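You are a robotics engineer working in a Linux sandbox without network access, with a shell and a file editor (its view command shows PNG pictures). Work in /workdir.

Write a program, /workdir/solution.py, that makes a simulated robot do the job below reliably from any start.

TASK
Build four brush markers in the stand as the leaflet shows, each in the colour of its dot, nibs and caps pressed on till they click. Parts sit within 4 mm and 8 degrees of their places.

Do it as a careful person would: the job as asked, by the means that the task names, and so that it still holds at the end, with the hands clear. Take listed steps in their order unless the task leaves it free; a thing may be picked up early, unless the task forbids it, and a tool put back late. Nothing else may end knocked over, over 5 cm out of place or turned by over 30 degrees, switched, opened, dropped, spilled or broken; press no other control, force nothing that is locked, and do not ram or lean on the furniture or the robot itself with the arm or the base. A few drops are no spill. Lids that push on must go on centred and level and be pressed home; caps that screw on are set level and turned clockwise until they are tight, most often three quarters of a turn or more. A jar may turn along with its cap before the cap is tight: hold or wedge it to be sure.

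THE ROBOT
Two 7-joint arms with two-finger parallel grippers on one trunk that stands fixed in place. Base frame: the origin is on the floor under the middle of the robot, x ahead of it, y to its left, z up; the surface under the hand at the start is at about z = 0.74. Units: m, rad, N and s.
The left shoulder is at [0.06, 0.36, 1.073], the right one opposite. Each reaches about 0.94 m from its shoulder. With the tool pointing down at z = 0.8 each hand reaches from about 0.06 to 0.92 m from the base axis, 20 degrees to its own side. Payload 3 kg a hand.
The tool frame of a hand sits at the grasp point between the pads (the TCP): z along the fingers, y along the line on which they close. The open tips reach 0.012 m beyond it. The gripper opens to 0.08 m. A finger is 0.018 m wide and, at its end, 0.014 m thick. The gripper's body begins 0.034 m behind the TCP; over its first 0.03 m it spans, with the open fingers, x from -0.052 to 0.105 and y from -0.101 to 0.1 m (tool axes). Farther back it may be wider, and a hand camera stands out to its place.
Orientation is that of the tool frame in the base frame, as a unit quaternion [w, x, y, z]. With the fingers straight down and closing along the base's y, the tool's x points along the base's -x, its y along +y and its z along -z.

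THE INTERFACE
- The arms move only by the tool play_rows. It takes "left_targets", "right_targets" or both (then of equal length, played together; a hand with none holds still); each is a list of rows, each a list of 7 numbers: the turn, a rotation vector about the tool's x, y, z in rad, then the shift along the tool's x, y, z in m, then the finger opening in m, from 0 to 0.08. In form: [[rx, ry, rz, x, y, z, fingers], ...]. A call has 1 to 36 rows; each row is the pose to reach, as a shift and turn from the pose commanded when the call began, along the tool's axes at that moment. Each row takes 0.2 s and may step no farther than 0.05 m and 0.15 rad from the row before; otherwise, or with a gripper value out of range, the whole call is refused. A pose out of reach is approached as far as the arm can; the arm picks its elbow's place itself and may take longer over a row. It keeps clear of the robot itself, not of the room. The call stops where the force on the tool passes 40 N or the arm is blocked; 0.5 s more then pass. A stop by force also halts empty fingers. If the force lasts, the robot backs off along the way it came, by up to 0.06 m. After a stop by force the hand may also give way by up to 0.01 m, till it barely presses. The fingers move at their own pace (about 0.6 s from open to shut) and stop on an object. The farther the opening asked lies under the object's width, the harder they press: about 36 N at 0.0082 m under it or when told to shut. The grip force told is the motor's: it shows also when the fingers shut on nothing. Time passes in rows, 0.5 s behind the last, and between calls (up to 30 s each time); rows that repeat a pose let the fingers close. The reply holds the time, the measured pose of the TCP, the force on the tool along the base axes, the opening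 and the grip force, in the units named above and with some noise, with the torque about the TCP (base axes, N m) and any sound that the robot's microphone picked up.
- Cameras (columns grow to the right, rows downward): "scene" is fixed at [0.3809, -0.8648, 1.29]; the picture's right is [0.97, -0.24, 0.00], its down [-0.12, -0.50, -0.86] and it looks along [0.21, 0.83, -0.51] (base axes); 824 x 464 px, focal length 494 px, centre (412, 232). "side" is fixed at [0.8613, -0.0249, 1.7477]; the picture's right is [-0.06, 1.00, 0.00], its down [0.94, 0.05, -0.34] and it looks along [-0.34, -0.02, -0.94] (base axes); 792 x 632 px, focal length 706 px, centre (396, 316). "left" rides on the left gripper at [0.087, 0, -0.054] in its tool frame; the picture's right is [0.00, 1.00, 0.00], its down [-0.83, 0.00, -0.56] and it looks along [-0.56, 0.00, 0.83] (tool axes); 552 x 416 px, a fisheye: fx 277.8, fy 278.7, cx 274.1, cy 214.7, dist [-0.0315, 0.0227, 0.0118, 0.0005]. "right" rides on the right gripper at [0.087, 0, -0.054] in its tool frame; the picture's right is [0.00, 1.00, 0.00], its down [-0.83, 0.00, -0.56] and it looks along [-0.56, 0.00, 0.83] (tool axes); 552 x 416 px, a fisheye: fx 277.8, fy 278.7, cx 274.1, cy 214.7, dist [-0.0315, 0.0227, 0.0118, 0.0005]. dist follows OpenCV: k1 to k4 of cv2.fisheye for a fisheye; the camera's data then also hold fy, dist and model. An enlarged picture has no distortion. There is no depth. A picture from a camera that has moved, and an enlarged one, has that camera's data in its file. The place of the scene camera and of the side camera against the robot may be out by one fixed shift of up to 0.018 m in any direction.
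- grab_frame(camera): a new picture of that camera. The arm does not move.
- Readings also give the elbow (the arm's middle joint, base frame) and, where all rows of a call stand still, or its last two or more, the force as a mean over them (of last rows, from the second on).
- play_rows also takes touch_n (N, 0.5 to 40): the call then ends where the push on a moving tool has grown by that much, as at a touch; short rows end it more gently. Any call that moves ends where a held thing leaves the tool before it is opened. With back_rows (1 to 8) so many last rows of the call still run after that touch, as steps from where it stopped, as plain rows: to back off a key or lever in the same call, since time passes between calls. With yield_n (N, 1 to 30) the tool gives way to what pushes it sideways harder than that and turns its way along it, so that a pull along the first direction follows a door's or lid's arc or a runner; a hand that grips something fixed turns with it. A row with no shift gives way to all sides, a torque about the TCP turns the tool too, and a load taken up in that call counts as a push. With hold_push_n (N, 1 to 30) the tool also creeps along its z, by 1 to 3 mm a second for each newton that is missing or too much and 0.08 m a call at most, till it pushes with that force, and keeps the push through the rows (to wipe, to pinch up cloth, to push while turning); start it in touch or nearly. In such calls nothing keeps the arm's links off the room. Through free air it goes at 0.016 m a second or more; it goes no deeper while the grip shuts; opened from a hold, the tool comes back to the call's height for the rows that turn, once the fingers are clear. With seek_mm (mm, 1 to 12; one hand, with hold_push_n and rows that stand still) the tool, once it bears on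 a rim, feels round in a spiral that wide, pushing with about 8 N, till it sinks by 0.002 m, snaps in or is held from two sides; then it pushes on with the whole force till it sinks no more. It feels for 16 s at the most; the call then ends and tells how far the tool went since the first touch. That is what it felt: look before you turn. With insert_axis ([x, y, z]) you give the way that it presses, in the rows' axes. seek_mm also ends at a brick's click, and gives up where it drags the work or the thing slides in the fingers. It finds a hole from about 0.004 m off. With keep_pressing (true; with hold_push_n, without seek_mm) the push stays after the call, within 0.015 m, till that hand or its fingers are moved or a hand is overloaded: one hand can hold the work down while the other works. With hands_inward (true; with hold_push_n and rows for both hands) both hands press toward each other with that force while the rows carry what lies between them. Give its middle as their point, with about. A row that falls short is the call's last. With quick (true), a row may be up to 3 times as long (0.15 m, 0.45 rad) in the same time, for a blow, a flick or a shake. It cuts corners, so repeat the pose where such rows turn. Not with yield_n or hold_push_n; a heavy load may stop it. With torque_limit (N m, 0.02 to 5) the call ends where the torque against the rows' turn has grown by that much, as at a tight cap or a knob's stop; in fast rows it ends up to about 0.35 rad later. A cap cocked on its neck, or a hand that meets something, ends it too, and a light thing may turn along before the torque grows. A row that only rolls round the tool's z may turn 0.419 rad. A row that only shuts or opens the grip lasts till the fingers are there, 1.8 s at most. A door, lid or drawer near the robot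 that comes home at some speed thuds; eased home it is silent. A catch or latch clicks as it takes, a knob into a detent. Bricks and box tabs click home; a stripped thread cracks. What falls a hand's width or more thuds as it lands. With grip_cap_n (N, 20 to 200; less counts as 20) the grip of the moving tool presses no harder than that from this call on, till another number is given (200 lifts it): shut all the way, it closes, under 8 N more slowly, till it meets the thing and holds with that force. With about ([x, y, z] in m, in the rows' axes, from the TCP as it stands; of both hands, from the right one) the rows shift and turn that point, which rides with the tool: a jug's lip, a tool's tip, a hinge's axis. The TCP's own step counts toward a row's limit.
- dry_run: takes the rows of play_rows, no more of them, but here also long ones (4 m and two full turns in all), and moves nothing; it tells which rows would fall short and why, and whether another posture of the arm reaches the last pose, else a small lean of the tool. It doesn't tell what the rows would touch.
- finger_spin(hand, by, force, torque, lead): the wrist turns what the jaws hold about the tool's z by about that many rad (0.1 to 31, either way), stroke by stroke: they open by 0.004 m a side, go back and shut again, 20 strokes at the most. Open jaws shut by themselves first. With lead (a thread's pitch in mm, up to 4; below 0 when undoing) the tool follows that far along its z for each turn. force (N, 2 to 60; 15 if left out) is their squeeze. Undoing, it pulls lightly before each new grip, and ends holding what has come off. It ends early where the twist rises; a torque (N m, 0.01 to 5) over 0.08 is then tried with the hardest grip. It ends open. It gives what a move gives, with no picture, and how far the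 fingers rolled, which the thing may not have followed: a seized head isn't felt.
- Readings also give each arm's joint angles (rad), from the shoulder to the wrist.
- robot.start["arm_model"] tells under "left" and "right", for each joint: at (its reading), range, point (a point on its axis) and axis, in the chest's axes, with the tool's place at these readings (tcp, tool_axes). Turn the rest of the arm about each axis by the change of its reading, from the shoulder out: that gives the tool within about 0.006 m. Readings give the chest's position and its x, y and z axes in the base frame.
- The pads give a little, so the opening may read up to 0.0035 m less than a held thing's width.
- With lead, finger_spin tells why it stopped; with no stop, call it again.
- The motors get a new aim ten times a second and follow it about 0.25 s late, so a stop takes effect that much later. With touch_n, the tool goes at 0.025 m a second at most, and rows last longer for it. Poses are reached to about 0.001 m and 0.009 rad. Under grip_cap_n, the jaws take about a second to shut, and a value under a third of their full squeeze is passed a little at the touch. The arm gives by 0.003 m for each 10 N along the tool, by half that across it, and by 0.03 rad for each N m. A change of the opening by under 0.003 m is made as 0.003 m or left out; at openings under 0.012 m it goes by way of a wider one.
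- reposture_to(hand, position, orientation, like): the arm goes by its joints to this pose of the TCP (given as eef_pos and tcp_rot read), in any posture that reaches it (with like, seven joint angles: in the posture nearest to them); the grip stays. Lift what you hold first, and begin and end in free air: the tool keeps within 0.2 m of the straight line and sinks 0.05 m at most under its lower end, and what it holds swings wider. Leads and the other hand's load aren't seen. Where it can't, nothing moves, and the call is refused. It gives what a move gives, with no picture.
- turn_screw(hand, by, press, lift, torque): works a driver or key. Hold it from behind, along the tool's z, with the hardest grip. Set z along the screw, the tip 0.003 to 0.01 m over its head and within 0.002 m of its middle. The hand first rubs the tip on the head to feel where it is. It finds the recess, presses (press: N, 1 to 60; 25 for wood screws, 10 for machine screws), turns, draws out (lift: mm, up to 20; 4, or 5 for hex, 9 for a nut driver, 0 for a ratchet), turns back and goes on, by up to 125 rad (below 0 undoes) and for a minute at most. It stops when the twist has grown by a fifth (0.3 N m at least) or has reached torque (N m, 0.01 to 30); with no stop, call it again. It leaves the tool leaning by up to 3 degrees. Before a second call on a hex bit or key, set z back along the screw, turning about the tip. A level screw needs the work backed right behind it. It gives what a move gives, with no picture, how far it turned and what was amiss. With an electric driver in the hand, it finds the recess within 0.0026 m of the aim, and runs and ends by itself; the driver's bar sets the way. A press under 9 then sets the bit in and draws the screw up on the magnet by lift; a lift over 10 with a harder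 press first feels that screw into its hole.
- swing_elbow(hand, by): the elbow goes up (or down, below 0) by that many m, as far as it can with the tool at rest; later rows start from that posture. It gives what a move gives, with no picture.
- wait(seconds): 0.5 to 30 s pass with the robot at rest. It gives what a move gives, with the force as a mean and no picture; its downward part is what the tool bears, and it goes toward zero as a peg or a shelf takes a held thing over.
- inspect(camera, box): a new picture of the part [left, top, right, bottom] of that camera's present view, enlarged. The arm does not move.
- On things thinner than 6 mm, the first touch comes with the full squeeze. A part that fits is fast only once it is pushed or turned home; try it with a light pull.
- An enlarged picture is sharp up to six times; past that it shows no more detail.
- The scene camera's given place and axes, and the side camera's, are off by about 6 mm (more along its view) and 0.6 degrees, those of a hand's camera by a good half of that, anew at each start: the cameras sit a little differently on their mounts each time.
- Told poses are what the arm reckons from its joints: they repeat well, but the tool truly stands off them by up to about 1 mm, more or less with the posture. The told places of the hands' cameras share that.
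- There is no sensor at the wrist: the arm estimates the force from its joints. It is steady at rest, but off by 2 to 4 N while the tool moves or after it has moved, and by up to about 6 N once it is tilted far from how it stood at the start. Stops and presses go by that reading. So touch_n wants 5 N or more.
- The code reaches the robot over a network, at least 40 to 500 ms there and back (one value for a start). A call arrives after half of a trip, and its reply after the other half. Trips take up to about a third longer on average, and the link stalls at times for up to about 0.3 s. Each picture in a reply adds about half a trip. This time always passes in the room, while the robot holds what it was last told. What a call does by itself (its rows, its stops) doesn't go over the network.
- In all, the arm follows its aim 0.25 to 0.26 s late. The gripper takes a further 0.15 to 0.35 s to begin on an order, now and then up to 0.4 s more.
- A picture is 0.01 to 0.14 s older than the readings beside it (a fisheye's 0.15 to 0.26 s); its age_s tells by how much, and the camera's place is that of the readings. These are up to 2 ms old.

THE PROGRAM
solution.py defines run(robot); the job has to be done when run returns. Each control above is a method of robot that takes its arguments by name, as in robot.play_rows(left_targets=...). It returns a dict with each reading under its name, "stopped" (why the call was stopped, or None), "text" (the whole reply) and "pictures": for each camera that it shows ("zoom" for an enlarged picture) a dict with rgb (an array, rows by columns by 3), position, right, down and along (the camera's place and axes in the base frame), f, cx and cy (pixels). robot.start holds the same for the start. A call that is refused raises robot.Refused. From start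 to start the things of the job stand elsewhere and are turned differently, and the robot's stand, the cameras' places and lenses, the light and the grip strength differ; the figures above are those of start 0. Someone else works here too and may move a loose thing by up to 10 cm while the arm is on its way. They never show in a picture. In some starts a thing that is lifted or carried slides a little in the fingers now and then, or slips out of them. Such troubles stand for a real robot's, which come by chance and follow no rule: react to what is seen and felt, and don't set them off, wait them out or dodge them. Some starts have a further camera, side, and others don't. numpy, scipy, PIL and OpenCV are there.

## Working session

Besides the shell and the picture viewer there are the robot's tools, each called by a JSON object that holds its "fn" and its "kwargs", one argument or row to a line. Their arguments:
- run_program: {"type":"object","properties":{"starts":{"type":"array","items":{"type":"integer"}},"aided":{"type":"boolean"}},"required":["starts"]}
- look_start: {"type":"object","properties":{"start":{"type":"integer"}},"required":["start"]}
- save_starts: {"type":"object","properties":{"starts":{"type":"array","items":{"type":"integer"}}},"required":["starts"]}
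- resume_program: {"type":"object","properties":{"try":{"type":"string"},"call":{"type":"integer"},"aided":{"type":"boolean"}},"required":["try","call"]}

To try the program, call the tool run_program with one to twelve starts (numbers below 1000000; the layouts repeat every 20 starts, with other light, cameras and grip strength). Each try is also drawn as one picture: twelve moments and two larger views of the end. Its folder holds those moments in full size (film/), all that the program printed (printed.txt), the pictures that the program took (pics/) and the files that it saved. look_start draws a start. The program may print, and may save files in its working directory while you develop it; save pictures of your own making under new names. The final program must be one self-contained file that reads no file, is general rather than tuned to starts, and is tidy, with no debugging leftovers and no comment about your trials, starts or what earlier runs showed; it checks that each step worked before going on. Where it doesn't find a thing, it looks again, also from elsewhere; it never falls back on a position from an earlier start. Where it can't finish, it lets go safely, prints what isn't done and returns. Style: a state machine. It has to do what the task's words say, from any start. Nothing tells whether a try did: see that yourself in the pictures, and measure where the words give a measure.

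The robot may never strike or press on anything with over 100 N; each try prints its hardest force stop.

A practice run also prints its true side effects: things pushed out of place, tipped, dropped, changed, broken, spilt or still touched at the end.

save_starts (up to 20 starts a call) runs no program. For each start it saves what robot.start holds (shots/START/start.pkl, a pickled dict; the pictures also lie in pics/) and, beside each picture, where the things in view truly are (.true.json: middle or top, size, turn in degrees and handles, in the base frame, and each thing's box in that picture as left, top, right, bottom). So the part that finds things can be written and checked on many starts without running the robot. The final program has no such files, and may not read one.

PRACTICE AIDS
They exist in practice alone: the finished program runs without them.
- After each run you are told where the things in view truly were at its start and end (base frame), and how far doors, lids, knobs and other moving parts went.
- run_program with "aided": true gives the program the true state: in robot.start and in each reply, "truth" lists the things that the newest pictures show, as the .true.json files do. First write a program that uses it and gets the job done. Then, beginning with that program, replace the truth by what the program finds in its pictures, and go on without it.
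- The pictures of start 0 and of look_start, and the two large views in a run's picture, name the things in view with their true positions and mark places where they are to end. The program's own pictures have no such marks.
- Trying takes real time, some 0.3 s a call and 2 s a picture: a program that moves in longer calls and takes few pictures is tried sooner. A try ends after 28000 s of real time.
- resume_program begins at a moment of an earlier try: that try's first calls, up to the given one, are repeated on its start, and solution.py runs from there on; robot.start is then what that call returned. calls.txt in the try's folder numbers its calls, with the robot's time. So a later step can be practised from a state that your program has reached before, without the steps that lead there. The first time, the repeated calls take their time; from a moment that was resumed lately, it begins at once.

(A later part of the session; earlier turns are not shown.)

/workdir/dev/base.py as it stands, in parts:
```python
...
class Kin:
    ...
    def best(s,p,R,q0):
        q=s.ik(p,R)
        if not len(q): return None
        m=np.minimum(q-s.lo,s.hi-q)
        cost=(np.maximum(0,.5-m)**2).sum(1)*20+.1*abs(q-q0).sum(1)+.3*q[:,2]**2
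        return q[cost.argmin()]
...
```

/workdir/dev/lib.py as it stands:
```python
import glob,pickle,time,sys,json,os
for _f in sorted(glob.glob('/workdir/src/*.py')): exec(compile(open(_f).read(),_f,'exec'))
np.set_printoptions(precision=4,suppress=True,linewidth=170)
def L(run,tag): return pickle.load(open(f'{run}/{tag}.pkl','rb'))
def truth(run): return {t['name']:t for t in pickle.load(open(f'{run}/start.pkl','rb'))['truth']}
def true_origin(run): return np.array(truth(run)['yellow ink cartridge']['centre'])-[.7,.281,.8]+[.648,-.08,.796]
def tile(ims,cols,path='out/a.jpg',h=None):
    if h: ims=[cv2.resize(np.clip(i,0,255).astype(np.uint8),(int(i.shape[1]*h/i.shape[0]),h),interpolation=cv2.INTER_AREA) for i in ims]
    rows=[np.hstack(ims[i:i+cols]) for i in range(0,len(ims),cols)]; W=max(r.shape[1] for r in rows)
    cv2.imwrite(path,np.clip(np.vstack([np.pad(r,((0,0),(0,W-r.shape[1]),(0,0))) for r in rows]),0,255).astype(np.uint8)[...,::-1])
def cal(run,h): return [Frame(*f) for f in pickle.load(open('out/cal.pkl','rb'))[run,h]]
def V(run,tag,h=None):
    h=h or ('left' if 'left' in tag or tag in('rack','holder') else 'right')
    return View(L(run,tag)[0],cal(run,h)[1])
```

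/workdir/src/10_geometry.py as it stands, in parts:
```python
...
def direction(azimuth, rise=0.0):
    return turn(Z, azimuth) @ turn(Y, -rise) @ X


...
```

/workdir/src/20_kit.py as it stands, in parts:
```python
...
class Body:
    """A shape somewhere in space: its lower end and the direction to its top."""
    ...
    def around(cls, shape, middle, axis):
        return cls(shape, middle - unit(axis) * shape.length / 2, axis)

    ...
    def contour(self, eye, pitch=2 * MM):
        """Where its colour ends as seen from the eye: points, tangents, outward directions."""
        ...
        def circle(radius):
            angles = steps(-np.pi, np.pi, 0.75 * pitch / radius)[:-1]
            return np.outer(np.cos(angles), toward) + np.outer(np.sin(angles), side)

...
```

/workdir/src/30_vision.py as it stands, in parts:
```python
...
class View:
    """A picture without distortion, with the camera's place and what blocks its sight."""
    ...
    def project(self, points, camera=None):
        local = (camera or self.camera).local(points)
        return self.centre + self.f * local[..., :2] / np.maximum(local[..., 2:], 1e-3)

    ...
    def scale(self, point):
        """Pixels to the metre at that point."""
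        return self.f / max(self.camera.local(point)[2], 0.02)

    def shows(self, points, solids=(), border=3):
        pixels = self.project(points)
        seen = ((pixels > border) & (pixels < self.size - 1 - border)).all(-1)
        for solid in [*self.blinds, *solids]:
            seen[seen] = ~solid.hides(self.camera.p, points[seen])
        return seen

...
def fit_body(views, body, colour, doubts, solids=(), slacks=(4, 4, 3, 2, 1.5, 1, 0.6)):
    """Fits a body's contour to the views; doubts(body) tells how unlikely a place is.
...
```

```bash
cd /workdir; cat dev/base.py; cat dev/e4.py; cat dev/t1.py; cat dev/m.py
```

```text
import numpy as np, cv2, pickle, time
from scipy.spatial.transform import Rotation as Rot

def unit(v):
    v=np.asarray(v,float); return v/np.linalg.norm(v)
def q2R(q): return Rot.from_quat([q[1],q[2],q[3],q[0]]).as_matrix()
def R2q(R):
    x,y,z,w=Rot.from_matrix(R).as_quat(); return [float(w),float(x),float(y),float(z)]
def rv(v): return Rot.from_rotvec(v).as_matrix()
DOWN=np.diag([-1.,1.,-1.])
def ori(yaw=0,lean=0,roll=0):
    return rv([0,0,np.radians(yaw)])@rv([np.radians(roll),0,0])@rv([0,-np.radians(lean),0])@DOWN
def proj(p,X):
    X=np.atleast_2d(X)-p['position']; c=np.stack([X@p['right'],X@p['down'],X@p['along']],1)
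    if p.get('model')=='fisheye':
        r=np.hypot(c[:,0],c[:,1]); th=np.arctan2(r,c[:,2]); k=p['dist']
        s=th*(1+k[0]*th**2+k[1]*th**4+k[2]*th**6+k[3]*th**8)/np.maximum(r,1e-9)
    else: s=1/c[:,2]
    return np.stack([p['cx']+p['f']*s*c[:,0],p['cy']+p.get('fy',p['f'])*s*c[:,1]],1)
class Bot:
    def __init__(s,robot):
        s.r=robot; s.last=robot.start; s.open={h:robot.start[h+'_opening'] for h in ('left','right')}; s.n=0; s.cmd={h:s.pose(h) for h in s.open}
    def pose(s,h): return np.array(s.last[h+'_eef_pos']),q2R(s.last[h+'_tcp_rot'])
    def call(s,name,**k):
        r=getattr(s.r,name)(**k)
        if 'left_eef_pos' in r: s.last=r
        return r
    def move(s,h,p=None,R=None,g=None,step=0.03,astep=0.13,hold=0,**k):
        if g is not None: s.open[h]=g
        p0,R0=s.cmd[h]
        p=p0 if p is None else np.asarray(p,float); R=R0 if R is None else R
        while True:
            p0,R0=s.cmd[h]
            d=R0.T@(p-p0); w=Rot.from_matrix(R0.T@R).as_rotvec()
            n=int(max(1,np.ceil(np.linalg.norm(d)/step),np.ceil(np.linalg.norm(w)/astep)))
            rows=[[*map(float,w*i/n),*map(float,d*i/n),s.open[h]] for i in range(1,n+1)]
            rows+=[rows[-1]]*hold
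            r=s.call('play_rows',**{h+'_targets':rows[:36]},**k)
            s.cmd[h]=(p,R) if n<=36 and not r['stopped'] else s.pose(h)
            if n<=36 or r['stopped']: return r
    def save(s,tag,pic,r=None):
        d={k:v for k,v in s.last.items() if k not in('pictures','arm_model')}
        if r is not None and 'truth' in r: d['truth']=r['truth']
        pickle.dump((pic,d),open(f'{tag}.pkl','wb'))
    def frame(s,c,tag=None):
        r=s.call('grab_frame',camera=c); p=r['pictures'][c]
        if tag: s.save(tag,p,r)
        return p
    def zoom(s,c,box,tag=None):
        r=s.call('inspect',camera=c,box=[int(b) for b in box]); p=r['pictures']['zoom']
        if tag: s.save(tag,p,r)
        return p
    def cam(s,h):
        if h in('scene','side'): return s.r.start['pictures'][h]
        p,R=s.pose(h)
        return dict(position=p+R@[0.087,0,-0.054],right=R[:,1],down=R@[-.8267,0,-.5627],along=R@[-.5627,0,.8267],f=277.8,fy=278.7,cx=274.1,cy=214.7,dist=[-0.0315,0.0227,0.0118,0.0005],model='fisheye')
    def zoomat(s,c,X,half,tag=None):
        u,v=proj(s.cam(c),np.array(X,float))[0]
        return s.zoom(c,[u-half,v-half*.75,u+half,v+half*.75],tag)

def turns(axis,angle): return Rot.from_rotvec(np.multiply.outer(angle,axis))
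def angle_about(axis,u,v):
    return np.arctan2(np.cross(u,v)@axis,(u*v).sum(-1)-(u@axis)*(v@axis))
def two_turns(a,b,u,v,sign):
    rest=(u*u).sum(-1)-(v@a)**2-(u@b)**2
    mid=np.outer(v@a,a)+np.outer(u@b,b)+np.outer(sign*np.sqrt(np.maximum(rest,0)),np.cross(a,b))
    return angle_about(a,mid,v),angle_about(b,u,mid),rest>=0
class Kin:
    def __init__(s,start,h):
        m=start['arm_model'][h]; C=np.array(start['chest axes']); o=np.array(start['chest position'])
        s.at=np.array(m['at']); s.lo,s.hi=np.array(m['range']).T
        s.pt=np.array(m['point'])@C+o; s.ax=np.array([unit(a) for a in np.array(m['axis'])@C])
        s.tcp=np.array(m['tcp'])@C+o; s.R=Rot.from_matrix((np.array(m['tool_axes'])@C).T)
    def fk(s,q):
        q=np.atleast_2d(q); R=Rot.identity(len(q)); pts=[np.tile(s.pt[0],(len(q),1))]; ch=np.vstack([s.pt,s.tcp])
        for i in range(7):
            R=R*turns(s.ax[i],q[:,i]-s.at[i]); pts.append(pts[-1]+R.apply(ch[i+1]-ch[i]))
        return np.stack(pts,1),(R*s.R).as_matrix()
    def ik(s,p,R,n=96):
        ax,pt=s.ax,s.pt; S,W=pt[0],pt[4]
        d7,s1,s2=[a.ravel() for a in np.meshgrid(np.linspace(s.lo[6],s.hi[6],n)-s.at[6],[1,-1],[1,-1])]
        G=Rot.from_matrix(R)*s.R.inv(); back=turns(ax[6],-d7)
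        u=back.inv().apply(G.inv().apply(S-p)+s.tcp-pt[6])+pt[6]-W
        a,b=W-pt[3],S-pt[3]
        c=(a@a+b@b-(u*u).sum(1))/(2*np.linalg.norm(a)*np.linalg.norm(b)); now=angle_about(ax[3],a,b)
        d4=now-np.sign(now)*np.arccos(np.clip(c,-1,1))
        d5,d6,ok=two_turns(ax[4],ax[5],u,turns(ax[3],-d4).apply(b)-a,s1)
        U=G*back*turns(ax[5],-d6)*turns(ax[4],-d5)*turns(ax[3],-d4)
        d1,d2,_=two_turns(ax[0],ax[1],np.tile(ax[2],(len(u),1)),U.apply(ax[2]),s2)
        d3=(turns(ax[1],-d2)*turns(ax[0],-d1)*U).as_rotvec()@ax[2]
        q=(np.stack([d1,d2,d3,d4,d5,d6,d7],1)+s.at-s.lo)%(2*np.pi)+s.lo
        return q[ok&(abs(c)<1)&(q<s.hi).all(1)]
    def best(s,p,R,q0):
        q=s.ik(p,R)
        if not len(q): return None
        m=np.minimum(q-s.lo,s.hi-q)
        cost=(np.maximum(0,.5-m)**2).sum(1)*20+.1*abs(q-q0).sum(1)+.3*q[:,2]**2
        return q[cost.argmin()]
def go(b,h,p,R):
    k=Kin(b.r.start,h); q=k.best(np.array(p),R,np.array(b.last[h+'_joint angles'])); t=b.last['clock']
    r=b.call('reposture_to',hand=h,position=[float(v) for v in p],orientation=R2q(R),like=[float(v) for v in q])
    b.cmd[h]=(np.array(p),R)
    print('go',h,q.round(2),'got',np.round(r[h+'_joint angles']-q,2),'err',((b.pose(h)[0]-p)*1e3).round(1),'t',round(r['clock']-t,1),r['stopped'])
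    return r
def show(b,h,tag,name=None):
    r=b.last; ex={k:str(v)[:70] for k,v in r.items() if not k.startswith(('stopped in','left_','right_','chest','left joints','right joints')) and k not in('text','truth','pictures','clock') and v is not None}
    t=[(t['name'].split()[-1],t['centre'],t['tilt']) for t in r.get('truth',[]) if name and all(w in t['name'] for w in name.split())]
    print(tag,r['clock'],r[h+'_eef_pos'],((b.pose(h)[0]-b.cmd[h][0])*1e3).round(1),'F',r[h+'_contact_force'],'g',r[h+'_opening'],r[h+'_gripper_force'],ex,t)
CAM=np.array([0.087,0,-0.054]); AL=np.array([-.5627,0,.8267]); Z=np.array([0,0,1.])
def snap(b,h,X,rad,tag):
    c=b.cam(h); Rc=np.stack([c['right'],c['down'],c['along']],1); l=Rc.T@(X-c['position']); w=rad/l[2]
    pts=np.array([l/l[2]+[a*w,e*w,0] for a,e in((-1,0),(0,-1),(1,0),(0,1))])@Rc.T+c['position']; uv=proj(c,pts)
    box=np.clip([uv[0,0],uv[1,1],uv[2,0],uv[3,1]],0,[552,416,552,416])
    b.zoom(h,box,tag)
def look(b,h,X,dist,opts,rad,tag):
    k=Kin(b.r.start,h); X=np.array(X)
    for yaw,lean,off in opts:
        R=ori(yaw,lean); p=X-R@CAM-ori(yaw,lean-off)@AL*dist
        q=k.ik(p,R)
        if not len(q): continue
        m=np.minimum(q-k.lo,k.hi-q); q0=np.array(b.last[h+'_joint angles'])
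        cost=(np.maximum(0,.25-m)**2).sum(1)*40+.1*abs(q-q0).sum(1)+.5*q[:,2]**2; q=q[cost.argmin()]
        if q[3]<.7: continue
        try:
            t=b.last['clock']; r=b.call('reposture_to',hand=h,position=[float(v) for v in p],orientation=R2q(R),like=[float(v) for v in q])
        except b.r.Refused as e:
            P,_=k.fk(np.linspace(q0,q,20)); P=P[:,-1]; print('REFUSED',tag,q0,q.round(2),'sink',P[[0,-1],2].min()-P[:,2].min()); continue
        print(tag,yaw,lean,'dq',abs(q-q0).max().round(2),'t',round(r['clock']-t,1),'off',abs(r[h+'_joint angles']-q).max().round(2),r['stopped'])
        b.cmd[h]=(p,R); snap(b,h,X,rad,tag); return
    print('no view',tag)
def run(robot):
    b=Bot(robot); T={t['name']:t for t in robot.start['truth']}
    pickle.dump({k:v for k,v in robot.start.items()},open('start.pkl','wb'))
    O=np.array(T['yellow ink cartridge']['centre'])-[.7,.281,.8]+[.648,-.08,.796]
    go(b,'right',[.35,-.5,1.1],ori(-20,0))
    down=[(0,-25,9),(0,-10,20),(0,0,20),(0,10,15),(0,20,10)]
    for h,sg in(('left',1),('right',-1)):
        for i,(yaw,lean) in enumerate([(-25*sg+60,-5),(0,-20),(-25*sg-60,-5),(0,30)]):
            look(b,h,O,.22,[(yaw,lean,10),(yaw,lean+15,15),(yaw,lean+30,15)],.14,f'cal_{h}{i}')
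        if h=='left':
            look(b,h,O+[-.04,.22,-.04],.42,down,.27,'survey_left0')
            look(b,h,O+[-.092,.27,-.026],.22,down,.12,'rack')
            look(b,h,O+[.052,.273,.02],.2,[(0,25,0)],.11,'holder')
            go(b,'left',[.35,.5,1.1],ori(20,0))
    look(b,h,O+[-.02,-.1,-.04],.42,down,.27,'survey_right0')
    look(b,h,O+[-.02,-.35,-.04],.42,down,.27,'survey_right1')
    for n in sorted((n for n in T if 'cap' in n or 'nib' in n),key=lambda n:T[n]['centre'][1]):
        look(b,h,T[n]['centre'],.22,down,.07,'part_'+n.split()[-1]+'_'+n.split()[0])
    print(' '*3000)
exec(open('dev/lib.py').read())
C={}
for run in sorted(glob.glob('runs/00[78]_*')):
    st=pickle.load(open(run+'/start.pkl','rb')); O=true_origin(run)
    for c in ('scene','side'):
        if c in st['pictures']:
            t=time.time(); q,F=spot_stand(View(st['pictures'][c]),Frame([.6,0,.796]),(.45,.6),range(-45,46,3)); print(run,c,round(q,2),((F.p-O)*1e3).round(),np.degrees(F.rotvec()[2]).round(),round(time.time()-t,2))
    for h in ('left','right'):
        V=[View(L(run,f'cal_{h}{i}')[0]) for i in range(4) if os.path.exists(f'{run}/cal_{h}{i}.pkl')]
        t=time.time(); sp=[fit_stand(v,F)[::-1] for v in V]; F,m=calibrate(V,[s[1] for s in sp])
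        print('  ',h,np.round([s[0] for s in sp],2),((F.p-O)*1e3).round(2),(F.rotvec()[2]*1e3).round(1),(m.p*1e3).round(1),(m.rotvec()*1e3).round(1),round(q,2),round(time.time()-t,2))
        print('      ',[((fit_stand(View(L(run,f'cal_{h}{i}')[0],m),F)[0].p-F.p)*1e3).round(1).tolist() for i in range(len(V))])
        C[run,h]=(F,m)
pickle.dump({k:[(f.p,f.R) for f in v] for k,v in C.items()},open('out/cal.pkl','wb'))
#!/usr/bin/env python3
# montage: m.py out cols height files...
import sys,numpy as np,cv2,pickle
out,cols,h=sys.argv[1],int(sys.argv[2]),int(sys.argv[3])
ims=[]
for f in sys.argv[4:]:
    im=cv2.imread(f) if not f.endswith('.pkl') else pickle.load(open(f,'rb'))[0]['rgb'][...,::-1].copy()
    im=cv2.resize(im,(int(im.shape[1]*h/im.shape[0]),h),interpolation=cv2.INTER_AREA if h<im.shape[0] else cv2.INTER_CUBIC)
    cv2.putText(im,f.split('/')[-1][:-4],(4,14),0,.5,(0,0,255),1); ims.append(im)
rows=[np.hstack(ims[i:i+cols]) for i in range(0,len(ims),cols)]
W=max(r.shape[1] for r in rows)
cv2.imwrite(out,np.vstack([np.pad(r,((0,0),(0,W-r.shape[1]),(0,0))) for r in rows]))
```

View /workdir/start0/pics/000_side.png

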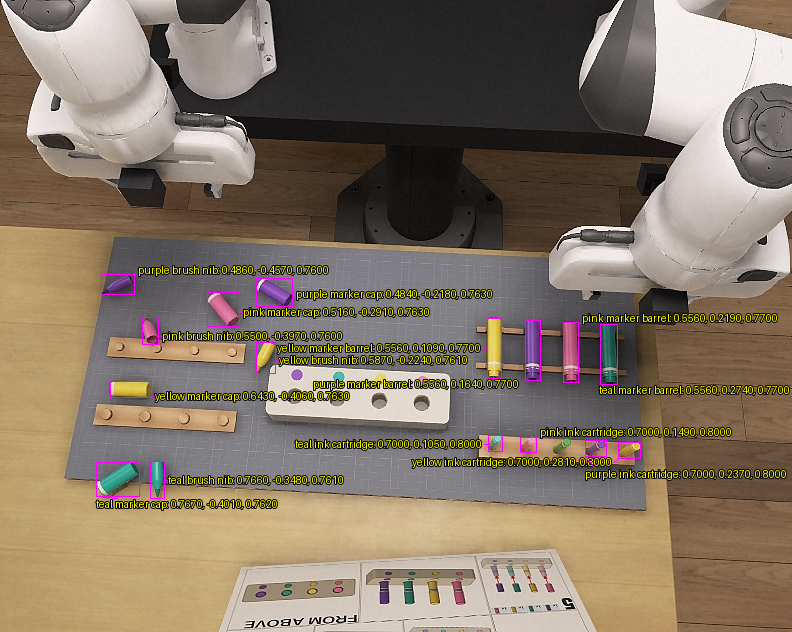

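View /workdir/start0/pics/000_scene.png

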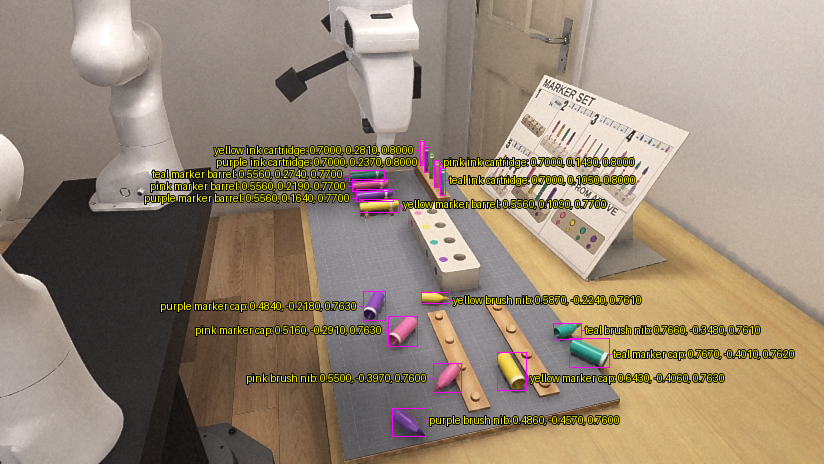

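```bash
cd /workdir; cat dev/e3.py; cat dev/t2.py; cat dev/o1.py; ls runs/007_start5 runs/005_start0 runs/003_start0; python3 -c "
import pickle
s=pickle.load(open('runs/007_start5/start.pkl','rb'))
for t in s['truth']: print(t)
"
```

```text
def run(robot):
    b=Bot(robot); h='left'; Z=np.array([0,0,1.])
    b.frame('side')
    go(b,'right',[0.35,-0.5,1.0],ori(0,0))
    hole=np.array([.6486,-.0794-1.5*.0585,.796])
    R=ori(0,-33); c=np.array([.556,.164,.770]); G=c+[.007,0,0]-R[:,2]*.0025
    b.move(h,g=.04)
    r=go(b,h,G+Z*.12,R)
    b.move(h,G+Z*.02,R)
    for i in range(2):
        show(b,h,'settle'); b.call('wait',seconds=.5)
    b.move(h,G,R,step=.008); b.move(h,G,R,g=0.,hold=5); show(b,h,'grip')
    b.move(h,G+Z*.12,R); b.zoom(h,[140,130,410,400],'held0')
    R=ori(0,57); off=Z*.050-R[:,2]*.0025
    go(b,h,hole+off+Z*.08,R)
    b.move(h,hole+off+Z*.01,R); b.move(h,hole+off+Z*.004,R); b.zoom(h,[140,130,410,400],'held1'); b.frame(h,'held1f'); b.call('wait',seconds=.5); show(b,h,'above','purple barrel')
    for dz in (0,-.004,-.008,-.016):
        r=b.move(h,hole+off+Z*dz,R,step=.003,touch_n=8); show(b,h,f'in{dz}','purple barrel')
        if r['stopped']: break
    b.move(h,g=.034,hold=3); show(b,h,'open','purple barrel')
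    b.move(h,b.pose(h)[0]+Z*.07,R); b.zoom(h,[140,130,410,400],'held2');b.call('wait',seconds=.5); show(b,h,'up','purple barrel')
    R=ori(0,45); G=np.array([.7,.237,.834])-R[:,2]*.0025
    go(b,h,G+Z*.1,R); b.move(h,G+Z*.03,R); b.move(h,G,R,step=.01); b.move(h,G,R,g=0.,hold=5); show(b,h,'grip','purple cart')
    b.move(h,G+Z*.05,R,step=.01); show(b,h,'lift','purple cart'); b.move(h,G+Z*.14,R)
    top=np.array([t for t in b.call('grab_frame',camera='scene')['truth'] if t['name']=='purple marker barrel'][0]['centre'])+Z*.043
    top[:2]=hole[:2]; off=Z*.078-R[:,2]*.0025
    go(b,h,top+off+Z*.04,R); b.move(h,top+off+Z*.01,R); b.move(h,top+off+Z*.004,R); b.zoom(h,[140,70,410,340],'held3');b.call('wait',seconds=.5); show(b,h,'above','purple cart')
    for dz in (0,-.004,-.01,-.03,-.05,-.062):
        r=b.move(h,top+off+Z*dz,R,step=.004,touch_n=8); show(b,h,f'in{dz}','purple cart')
        if r['stopped']: break
    b.move(h,g=.034,hold=3); show(b,h,'open','purple cart')
    b.move(h,b.pose(h)[0]+Z*.03,R); b.zoomat(h,top,80,'held4');b.call('wait',seconds=.5); show(b,h,'up','purple')
    b.move(h,b.pose(h)[0]+Z*.07,R); go(b,h,[.4,.4,1.],ori())
    h='right'
    for nm,c,yaw,sh,low in (('nib',[.486,-.457,.7605],-56,.0235-.014,.014),('cap',[.484,-.218,.7625],62,0,.0255)):
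        R=ori(yaw,-40); a=-np.array([np.cos(np.radians(yaw)),np.sin(np.radians(yaw)),0]); G=np.array(c)+a*sh; G[2]=.752+.016
        loc=R.T@(np.array(c)+a*(sh+low)-G)
        b.move(h,g=.04); go(b,h,G+Z*.12,R); b.move(h,G+Z*.02,R); b.move(h,G,R,step=.006); b.zoom(h,[170,170,380,380],nm+'0'); b.move(h,G,R,g=0.,hold=5); show(b,h,'grip','purple '+nm)
        b.move(h,G+Z*.15,R); R=ori(0,50); off=-R@loc+Z*(.006 if nm=='nib' else .04)
        go(b,h,top+off+Z*.07,R); b.move(h,top+off+Z*.01,R); b.move(h,top+off+Z*.003,R); b.zoom(h,[170,150,380,360],nm+'1'); b.call('wait',seconds=.5); show(b,h,'above','purple '+nm)
        r=b.move(h,top-R@loc-Z*.012,R,step=.003,touch_n=6); show(b,h,'touch','purple '+nm); b.zoomat(h,top,80,nm+'2')
        for i in range(12):
            r=b.move(h,b.cmd[h][0]-Z*.001,hold=2); show(b,h,f'p{i}','purple '+nm)
            if r[h+'_contact_force'][2]>30 or r['stopped']: break
        b.move(h,g=.036,hold=3); b.move(h,b.pose(h)[0]+Z*.05,R); b.zoomat(h,top+Z*.02,80,nm+'3');b.move(h,b.pose(h)[0]+Z*.07,R); show(b,h,'up','purple')
exec(open('dev/lib.py').read())
def grid(run,tag,h,z,x0,x1,y0,y1,res,step):
    v=V(run,tag); F=cal(run,h)[0]*Frame([0,0,z*MM]); im=v.plan(v.rgb,F,np.arange(x0,x1,res)*MM,np.arange(y0,y1,res)*MM).copy()
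    for x in range(x0,x1,step): i=int(round((x-x0)/res)); im[i,::4]=(255,0,0); cv2.putText(im,str(x),(0,i+10),0,.35,(0,0,255))
    for y in range(y0,y1,step): i=int(round((y-y0)/res)); im[::4,i]=(255,0,0); cv2.putText(im,str(y),(i+2,22),0,.35,(0,0,255))
    return im
r='runs/007_start6'
tile([grid(r,'survey_right1','right',-42,-280,200,-660,-100,.7,20),grid(r,'survey_left0','left',-42,-280,200,-40,480,.7,20)],2)
import sys,json; sys.path.insert(0,'dev')
from meas import *
def origin(s):
    import glob
    for f in glob.glob(f'shots/{s}/pics/*.true.json'):
        for t in json.load(open(f))['things']:
            if t['name']=='yellow ink cartridge': return np.array(t['centre'])-[.7,.281,.8]+[.648,-.08,.796]
if __name__=='__main__':
  ims=[]
  for s in (2,5,8,14,15,18):
    d=pickle.load(open(f'shots/{s}/start.pkl','rb')); O=origin(s)
    im=ortho(d['pictures']['side'],O+[-.28,-.8,-.056],[1,0,0],[0,1,0],380,650,.002).copy()
    for x in range(-2,5): cv2.putText(im,f'-{x/10}'[1:],(0,int((x/10+.28)/.002)+3),0,.35,(255,0,0)); im[int(round((x/10+.28)/.002)),::5]=(255,0,0)
    for y in range(-7,5): cv2.putText(im,f'{y/10}',(int((y/10+.8)/.002)-10,10),0,.35,(255,0,0)); im[::5,int(round((y/10+.8)/.002))]=(255,0,0)
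    ims.append(im)
  cv2.imwrite('out/a.jpg',np.vstack([np.hstack(ims[i:i+2]) for i in (0,2,4)])[...,::-1])
runs/003_start0:
barrel_top.pkl
barrel_top2.pkl
calls.txt
cap_end0.pkl
cap_end1.pkl
cap_obl.pkl
cap_top.pkl
cart.pkl
cart_f.pkl
film
film.png
hand_x.pkl
hand_x2.pkl
hand_y.pkl
hole.pkl
leaf0.pkl
leaf1.pkl
nib_end0.pkl
nib_end1.pkl
nib_obl.pkl
nib_top.pkl
pics
printed.txt
solution.py
stand0.pkl
stand1.pkl
stand2.pkl
stand3.pkl
stand4.pkl
stand5.pkl
stand6.pkl

runs/005_start0:
calls.txt
cap0.pkl
cap1.pkl
cap2.pkl
cap3.pkl
film
film.png
held0.pkl
held1.pkl
held1f.pkl
held2.pkl
held3.pkl
held4.pkl
nib0.pkl
nib1.pkl
nib2.pkl
nib3.pkl
pics
printed.txt
solution.py

runs/007_start5:
cal_left0.pkl
cal_left1.pkl
cal_left2.pkl
cal_left3.pkl
cal_right0.pkl
cal_right1.pkl
cal_right2.pkl
cal_right3.pkl
calls.txt
film
film.png
holder.pkl
part_cap_pink.pkl
part_cap_purple.pkl
part_cap_teal.pkl
part_cap_yellow.pkl
part_nib_pink.pkl
part_nib_purple.pkl
part_nib_teal.pkl
part_nib_yellow.pkl
pics
printed.txt
rack.pkl
solution.py
start.pkl
survey_left0.pkl
survey_right0.pkl
survey_right1.pkl
{'name': 'pink marker barrel', 'centre': [0.556, 0.418, 0.77], 'size': [0.02, 0.02, 0.086], 'yaw': 90.0, 'tilt': 90, 'foot_top_z': [0.758, 0.781]}
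{'name': 'pink ink cartridge', 'centre': [0.7, 0.349, 0.8], 'size': [0.01, 0.01, 0.088], 'yaw': 90.0, 'tilt': 0, 'foot_top_z': [0.756, 0.844]}
{'name': 'yellow marker barrel', 'centre': [0.556, 0.308, 0.77], 'size': [0.02, 0.02, 0.086], 'yaw': 90.0, 'tilt': 90, 'foot_top_z': [0.758, 0.781]}
{'name': 'yellow ink cartridge', 'centre': [0.7, 0.481, 0.8], 'size': [0.01, 0.01, 0.088], 'yaw': 90.0, 'tilt': 0, 'foot_top_z': [0.756, 0.844]}
{'name': 'teal marker barrel', 'centre': [0.556, 0.473, 0.77], 'size': [0.02, 0.02, 0.086], 'yaw': 90.0, 'tilt': 90, 'foot_top_z': [0.758, 0.781]}
{'name': 'teal ink cartridge', 'centre': [0.7, 0.305, 0.8], 'size': [0.01, 0.01, 0.088], 'yaw': 90.0, 'tilt': 0, 'foot_top_z': [0.756, 0.844]}
{'name': 'purple marker barrel', 'centre': [0.556, 0.363, 0.77], 'size': [0.02, 0.02, 0.086], 'yaw': 90.0, 'tilt': 90, 'foot_top_z': [0.758, 0.781]}
{'name': 'purple ink cartridge', 'centre': [0.7, 0.437, 0.8], 'size': [0.01, 0.01, 0.088], 'yaw': 90.0, 'tilt': 0, 'foot_top_z': [0.756, 0.844]}
{'name': 'pink brush nib', 'centre': [0.725, -0.05, 0.76], 'size': [0.017, 0.017, 0.047], 'yaw': -68.0, 'tilt': 90, 'foot_top_z': [0.75, 0.771]}
{'name': 'pink marker cap', 'centre': [0.704, 0.021, 0.763], 'size': [0.021, 0.021, 0.051], 'yaw': -70.0, 'tilt': 90, 'foot_top_z': [0.75, 0.775]}
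{'name': 'yellow brush nib', 'centre': [0.72, -0.175, 0.76], 'size': [0.017, 0.017, 0.047], 'yaw': -52.0, 'tilt': 90, 'foot_top_z': [0.748, 0.772]}
{'name': 'yellow marker cap', 'centre': [0.57, 0.043, 0.763], 'size': [0.021, 0.021, 0.051], 'yaw': 41.0, 'tilt': 90, 'foot_top_z': [0.748, 0.777]}
{'name': 'teal brush nib', 'centre': [0.512, -0.225, 0.761], 'size': [0.017, 0.017, 0.047], 'yaw': 54.0, 'tilt': 90, 'foot_top_z': [0.749, 0.772]}
{'name': 'teal marker cap', 'centre': [0.565, 0.15, 0.763], 'size': [0.021, 0.021, 0.051], 'yaw': -77.0, 'tilt': 90, 'foot_top_z': [0.748, 0.777]}
{'name': 'purple brush nib', 'centre': [0.619, -0.12, 0.761], 'size': [0.017, 0.017, 0.047], 'yaw': 56.0, 'tilt': 93, 'foot_top_z': [0.748, 0.773]}
{'name': 'purple marker cap', 'centre': [0.455, -0.075, 0.763], 'size': [0.021, 0.021, 0.051], 'yaw': 140.0, 'tilt': 90, 'foot_top_z': [0.748, 0.777]}
```

```bash
cd /workdir; dev/m.py out/a.jpg 4 380 runs/003_start0/{barrel_top,barrel_top2,cart,cap_top,cap_obl,cap_end0,nib_top,nib_obl}.pkl runs/005_start0/{held1,held3,nib1,cap1}.pkl
```

```text
(no output)
```

View /workdir/out/a.jpg

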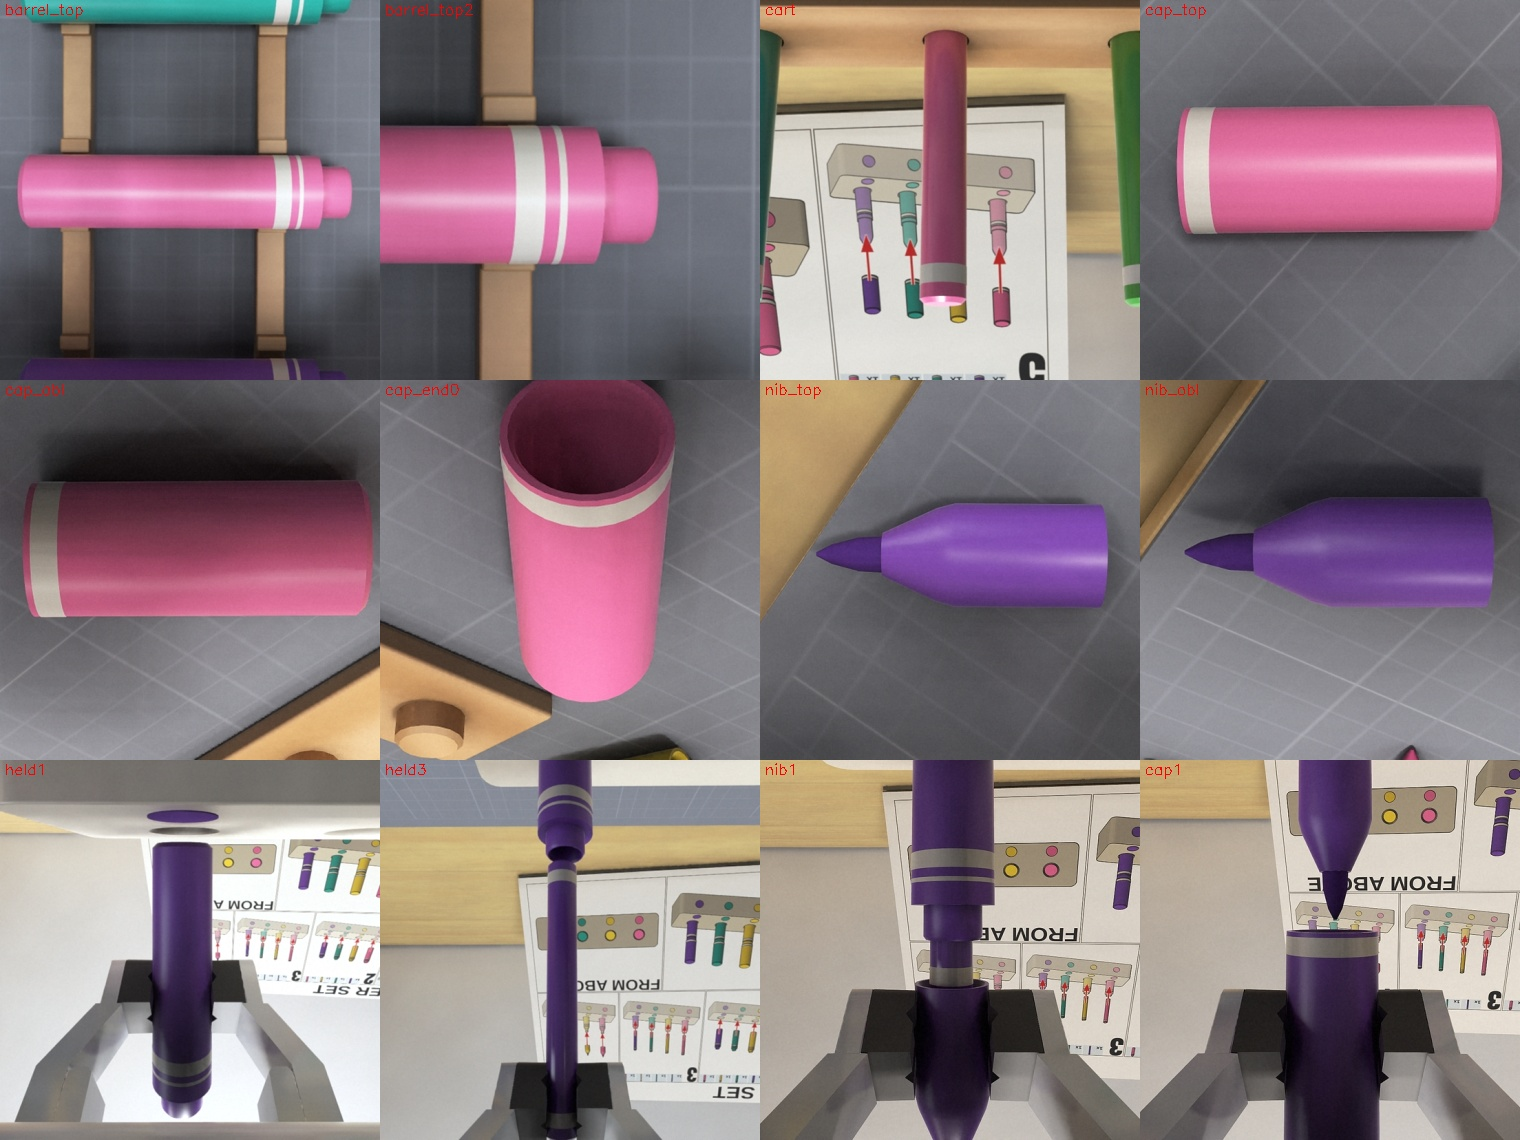

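```bash
cd /workdir; cat dev/e2.py; cat >> dev/lib.py <<'EOF'

def draw(view,bodies,im=None,solids=(),col=(0,255,0),k=1):
    im=cv2.resize(np.clip(view.rgb,0,255).astype(np.uint8),None,fx=k,fy=k) if im is None else im
    for b in bodies:
        p=b.contour(view.camera.p)[0]; p=p[view.shows(p,[b,*solids])]
        for u in view.project(p): cv2.circle(im,tuple(np.round(((u+.5)*k-.5)*16).astype(int).tolist()),12,col,-1,cv2.LINE_AA,4)
    return im
EOF
cat > dev/t3.py <<'EOF'
exec(open('dev/lib.py').read())
ims=[]
r='runs/003_start0'
for tag,sh,col,c,az in (('barrel_top',BARREL,'pink',[.556,.219,.770],0),('cap_top',CAP,'pink',[.516,-.291,.7625],None),('cap_obl',CAP,'pink',[.516,-.291,.7625],None),('cap_end0',CAP,'pink',[.516,-.291,.7625],None),('nib_top',NIB,'purple',[.486,-.457,.7605],-56),('nib_obl',NIB,'purple',[.486,-.457,.7605],-56)):
    v=View(L(r,tag)[0]); best=None; t=time.time()
    for a in ([az] if az is not None else (20,35,50)):
        b,s=fit_body([v],Body.around(sh,np.array(c),direction(a)),col,lambda b:[])
        if best is None or s[0]>best[1][0]: best=(b,s)
    b,s=best; print(tag,s,(b.middle-c)*1e3,b.axis,round(time.time()-t,2),v.scale(b.middle)/1e3)
    ims.append(draw(v,[b]))
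tile(ims,3,h=500)
EOF
python3 dev/t3.py
```

```text
CAM=np.array([0.087,0,-0.054]); AL=np.array([-.5627,0,.8267])
def look(b,h,X,dist,yaw,lean,roll=0):
    R=ori(yaw,lean,roll); p=np.array(X)-R@(CAM+AL*dist)
    r=b.move(h,p,R); print(h,np.round(p,3),np.round(b.pose(h)[0]-p,4),r['stopped'],r[h+'_joint angles'])
def run(robot):
    b=Bot(robot)
    sc=robot.start['pictures']['scene']
    P=np.array([0.5,-0.35,1.0]); los=unit(P+[0,0,.06]-sc['position'])
    x=-unit(np.cross(los,[0,0,1])); R=np.stack([x,los,np.cross(x,los)],1)
    b.move('left',[0.45,0.5,1.15],ori(0,0))
    b.move('right',P,R); b.zoomat('scene',P-R[:,2]*.07,110,'hand_y')
    R2=R@rv([0,0,np.pi/2]); b.move('right',P,R2,g=0.03); b.zoomat('scene',P-R[:,2]*.07,110,'hand_x')
    b.zoomat('scene',P-R[:,2]*.02,40,'hand_x2')
    b.move('right',P,ori(),g=0.08)
    S=[0.635,-0.09,0.79]
    k=0
    for yaw,lean,roll,d in [(0,-34,0,.25),(0,0,0,.25),(70,-20,0,.25),(-70,-20,0,.25),(0,-25,30,.25),(0,-25,-30,.25),(0,20,0,.22)]:
        look(b,'right',S,d,yaw,lean,roll); b.zoomat('right',S,135,f'stand{k}'); k+=1
    look(b,'right',[0.635,-0.12,0.79],.16,0,-34); b.zoomat('right',[0.635,-0.12,0.79],50,'hole')
    # parts: from above and from the ends
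    for nm,c,yaw in [('cap',[0.516,-0.291,0.7625],-47),('nib',[0.486,-0.457,0.7605],-146)]:
        b.move('right',b.pose('right')[0]+[0,0,.08])
        y0=(yaw+90)%180-90
        look(b,'right',c,.16,y0,-34); b.zoomat('right',c,55,nm+'_top')
        look(b,'right',c,.15,y0,10); b.zoomat('right',c,55,nm+'_obl')
        for j,dy in enumerate((90,-90)):
            look(b,'right',c,.25,y0,-10)
            look(b,'right',c,.2,y0+dy,0)
            look(b,'right',c,.16,y0+dy,22); b.zoomat('right',c,46,nm+f'_end{j}')
        look(b,'right',c,.25,y0,-10)
    c=[0.556,0.219,0.77]
    b.move('left',[0.5,0.25,1.0],ori(-90,0))
    look(b,'left',c,.18,-90,-34); b.zoomat('left',c,75,'barrel_top'); b.zoomat('left',[0.585,0.219,0.77],40,'barrel_top2')
    b.move('left',[0.5,0.25,1.0],ori(0,0))
    c=[0.7,0.149,0.82]
    look(b,'left',c,.16,0,40); b.zoomat('left',c,70,'cart'); b.frame('left','cart_f')
    b.move('left',[0.62,0.05,1.02],ori(0,25))
    b.zoom('left',[150,200,260,290],'leaf0'); b.zoom('left',[240,200,350,290],'leaf1')
barrel_top [0.9412] [-1.8981 -0.8127 -0.8571] [ 0.9992 -0.0016 -0.0396] 0.04 5.421221404962202
cap_top [1.] [-1.3278  3.4801  2.8515] [0.7238 0.6899 0.0096] 0.06 8.675391880021877
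cap_obl [1.] [-2.0985  5.0066 -0.244 ] [0.7178 0.6962 0.0069] 0.06 9.30453703428288
cap_end0 [0.981] [-4.9363 -0.6257 -1.0037] [ 0.7206  0.6934 -0.0002] 0.06 10.5031786334329
nib_top [0.9028] [-2.4913 -0.7018  5.2941] [ 0.5565 -0.8307  0.0169] 0.02 8.904350005367196
nib_obl [0.9028] [-4.6688 -1.5533  1.295 ] [ 0.5517 -0.834   0.0088] 0.02 9.43580019061444
```

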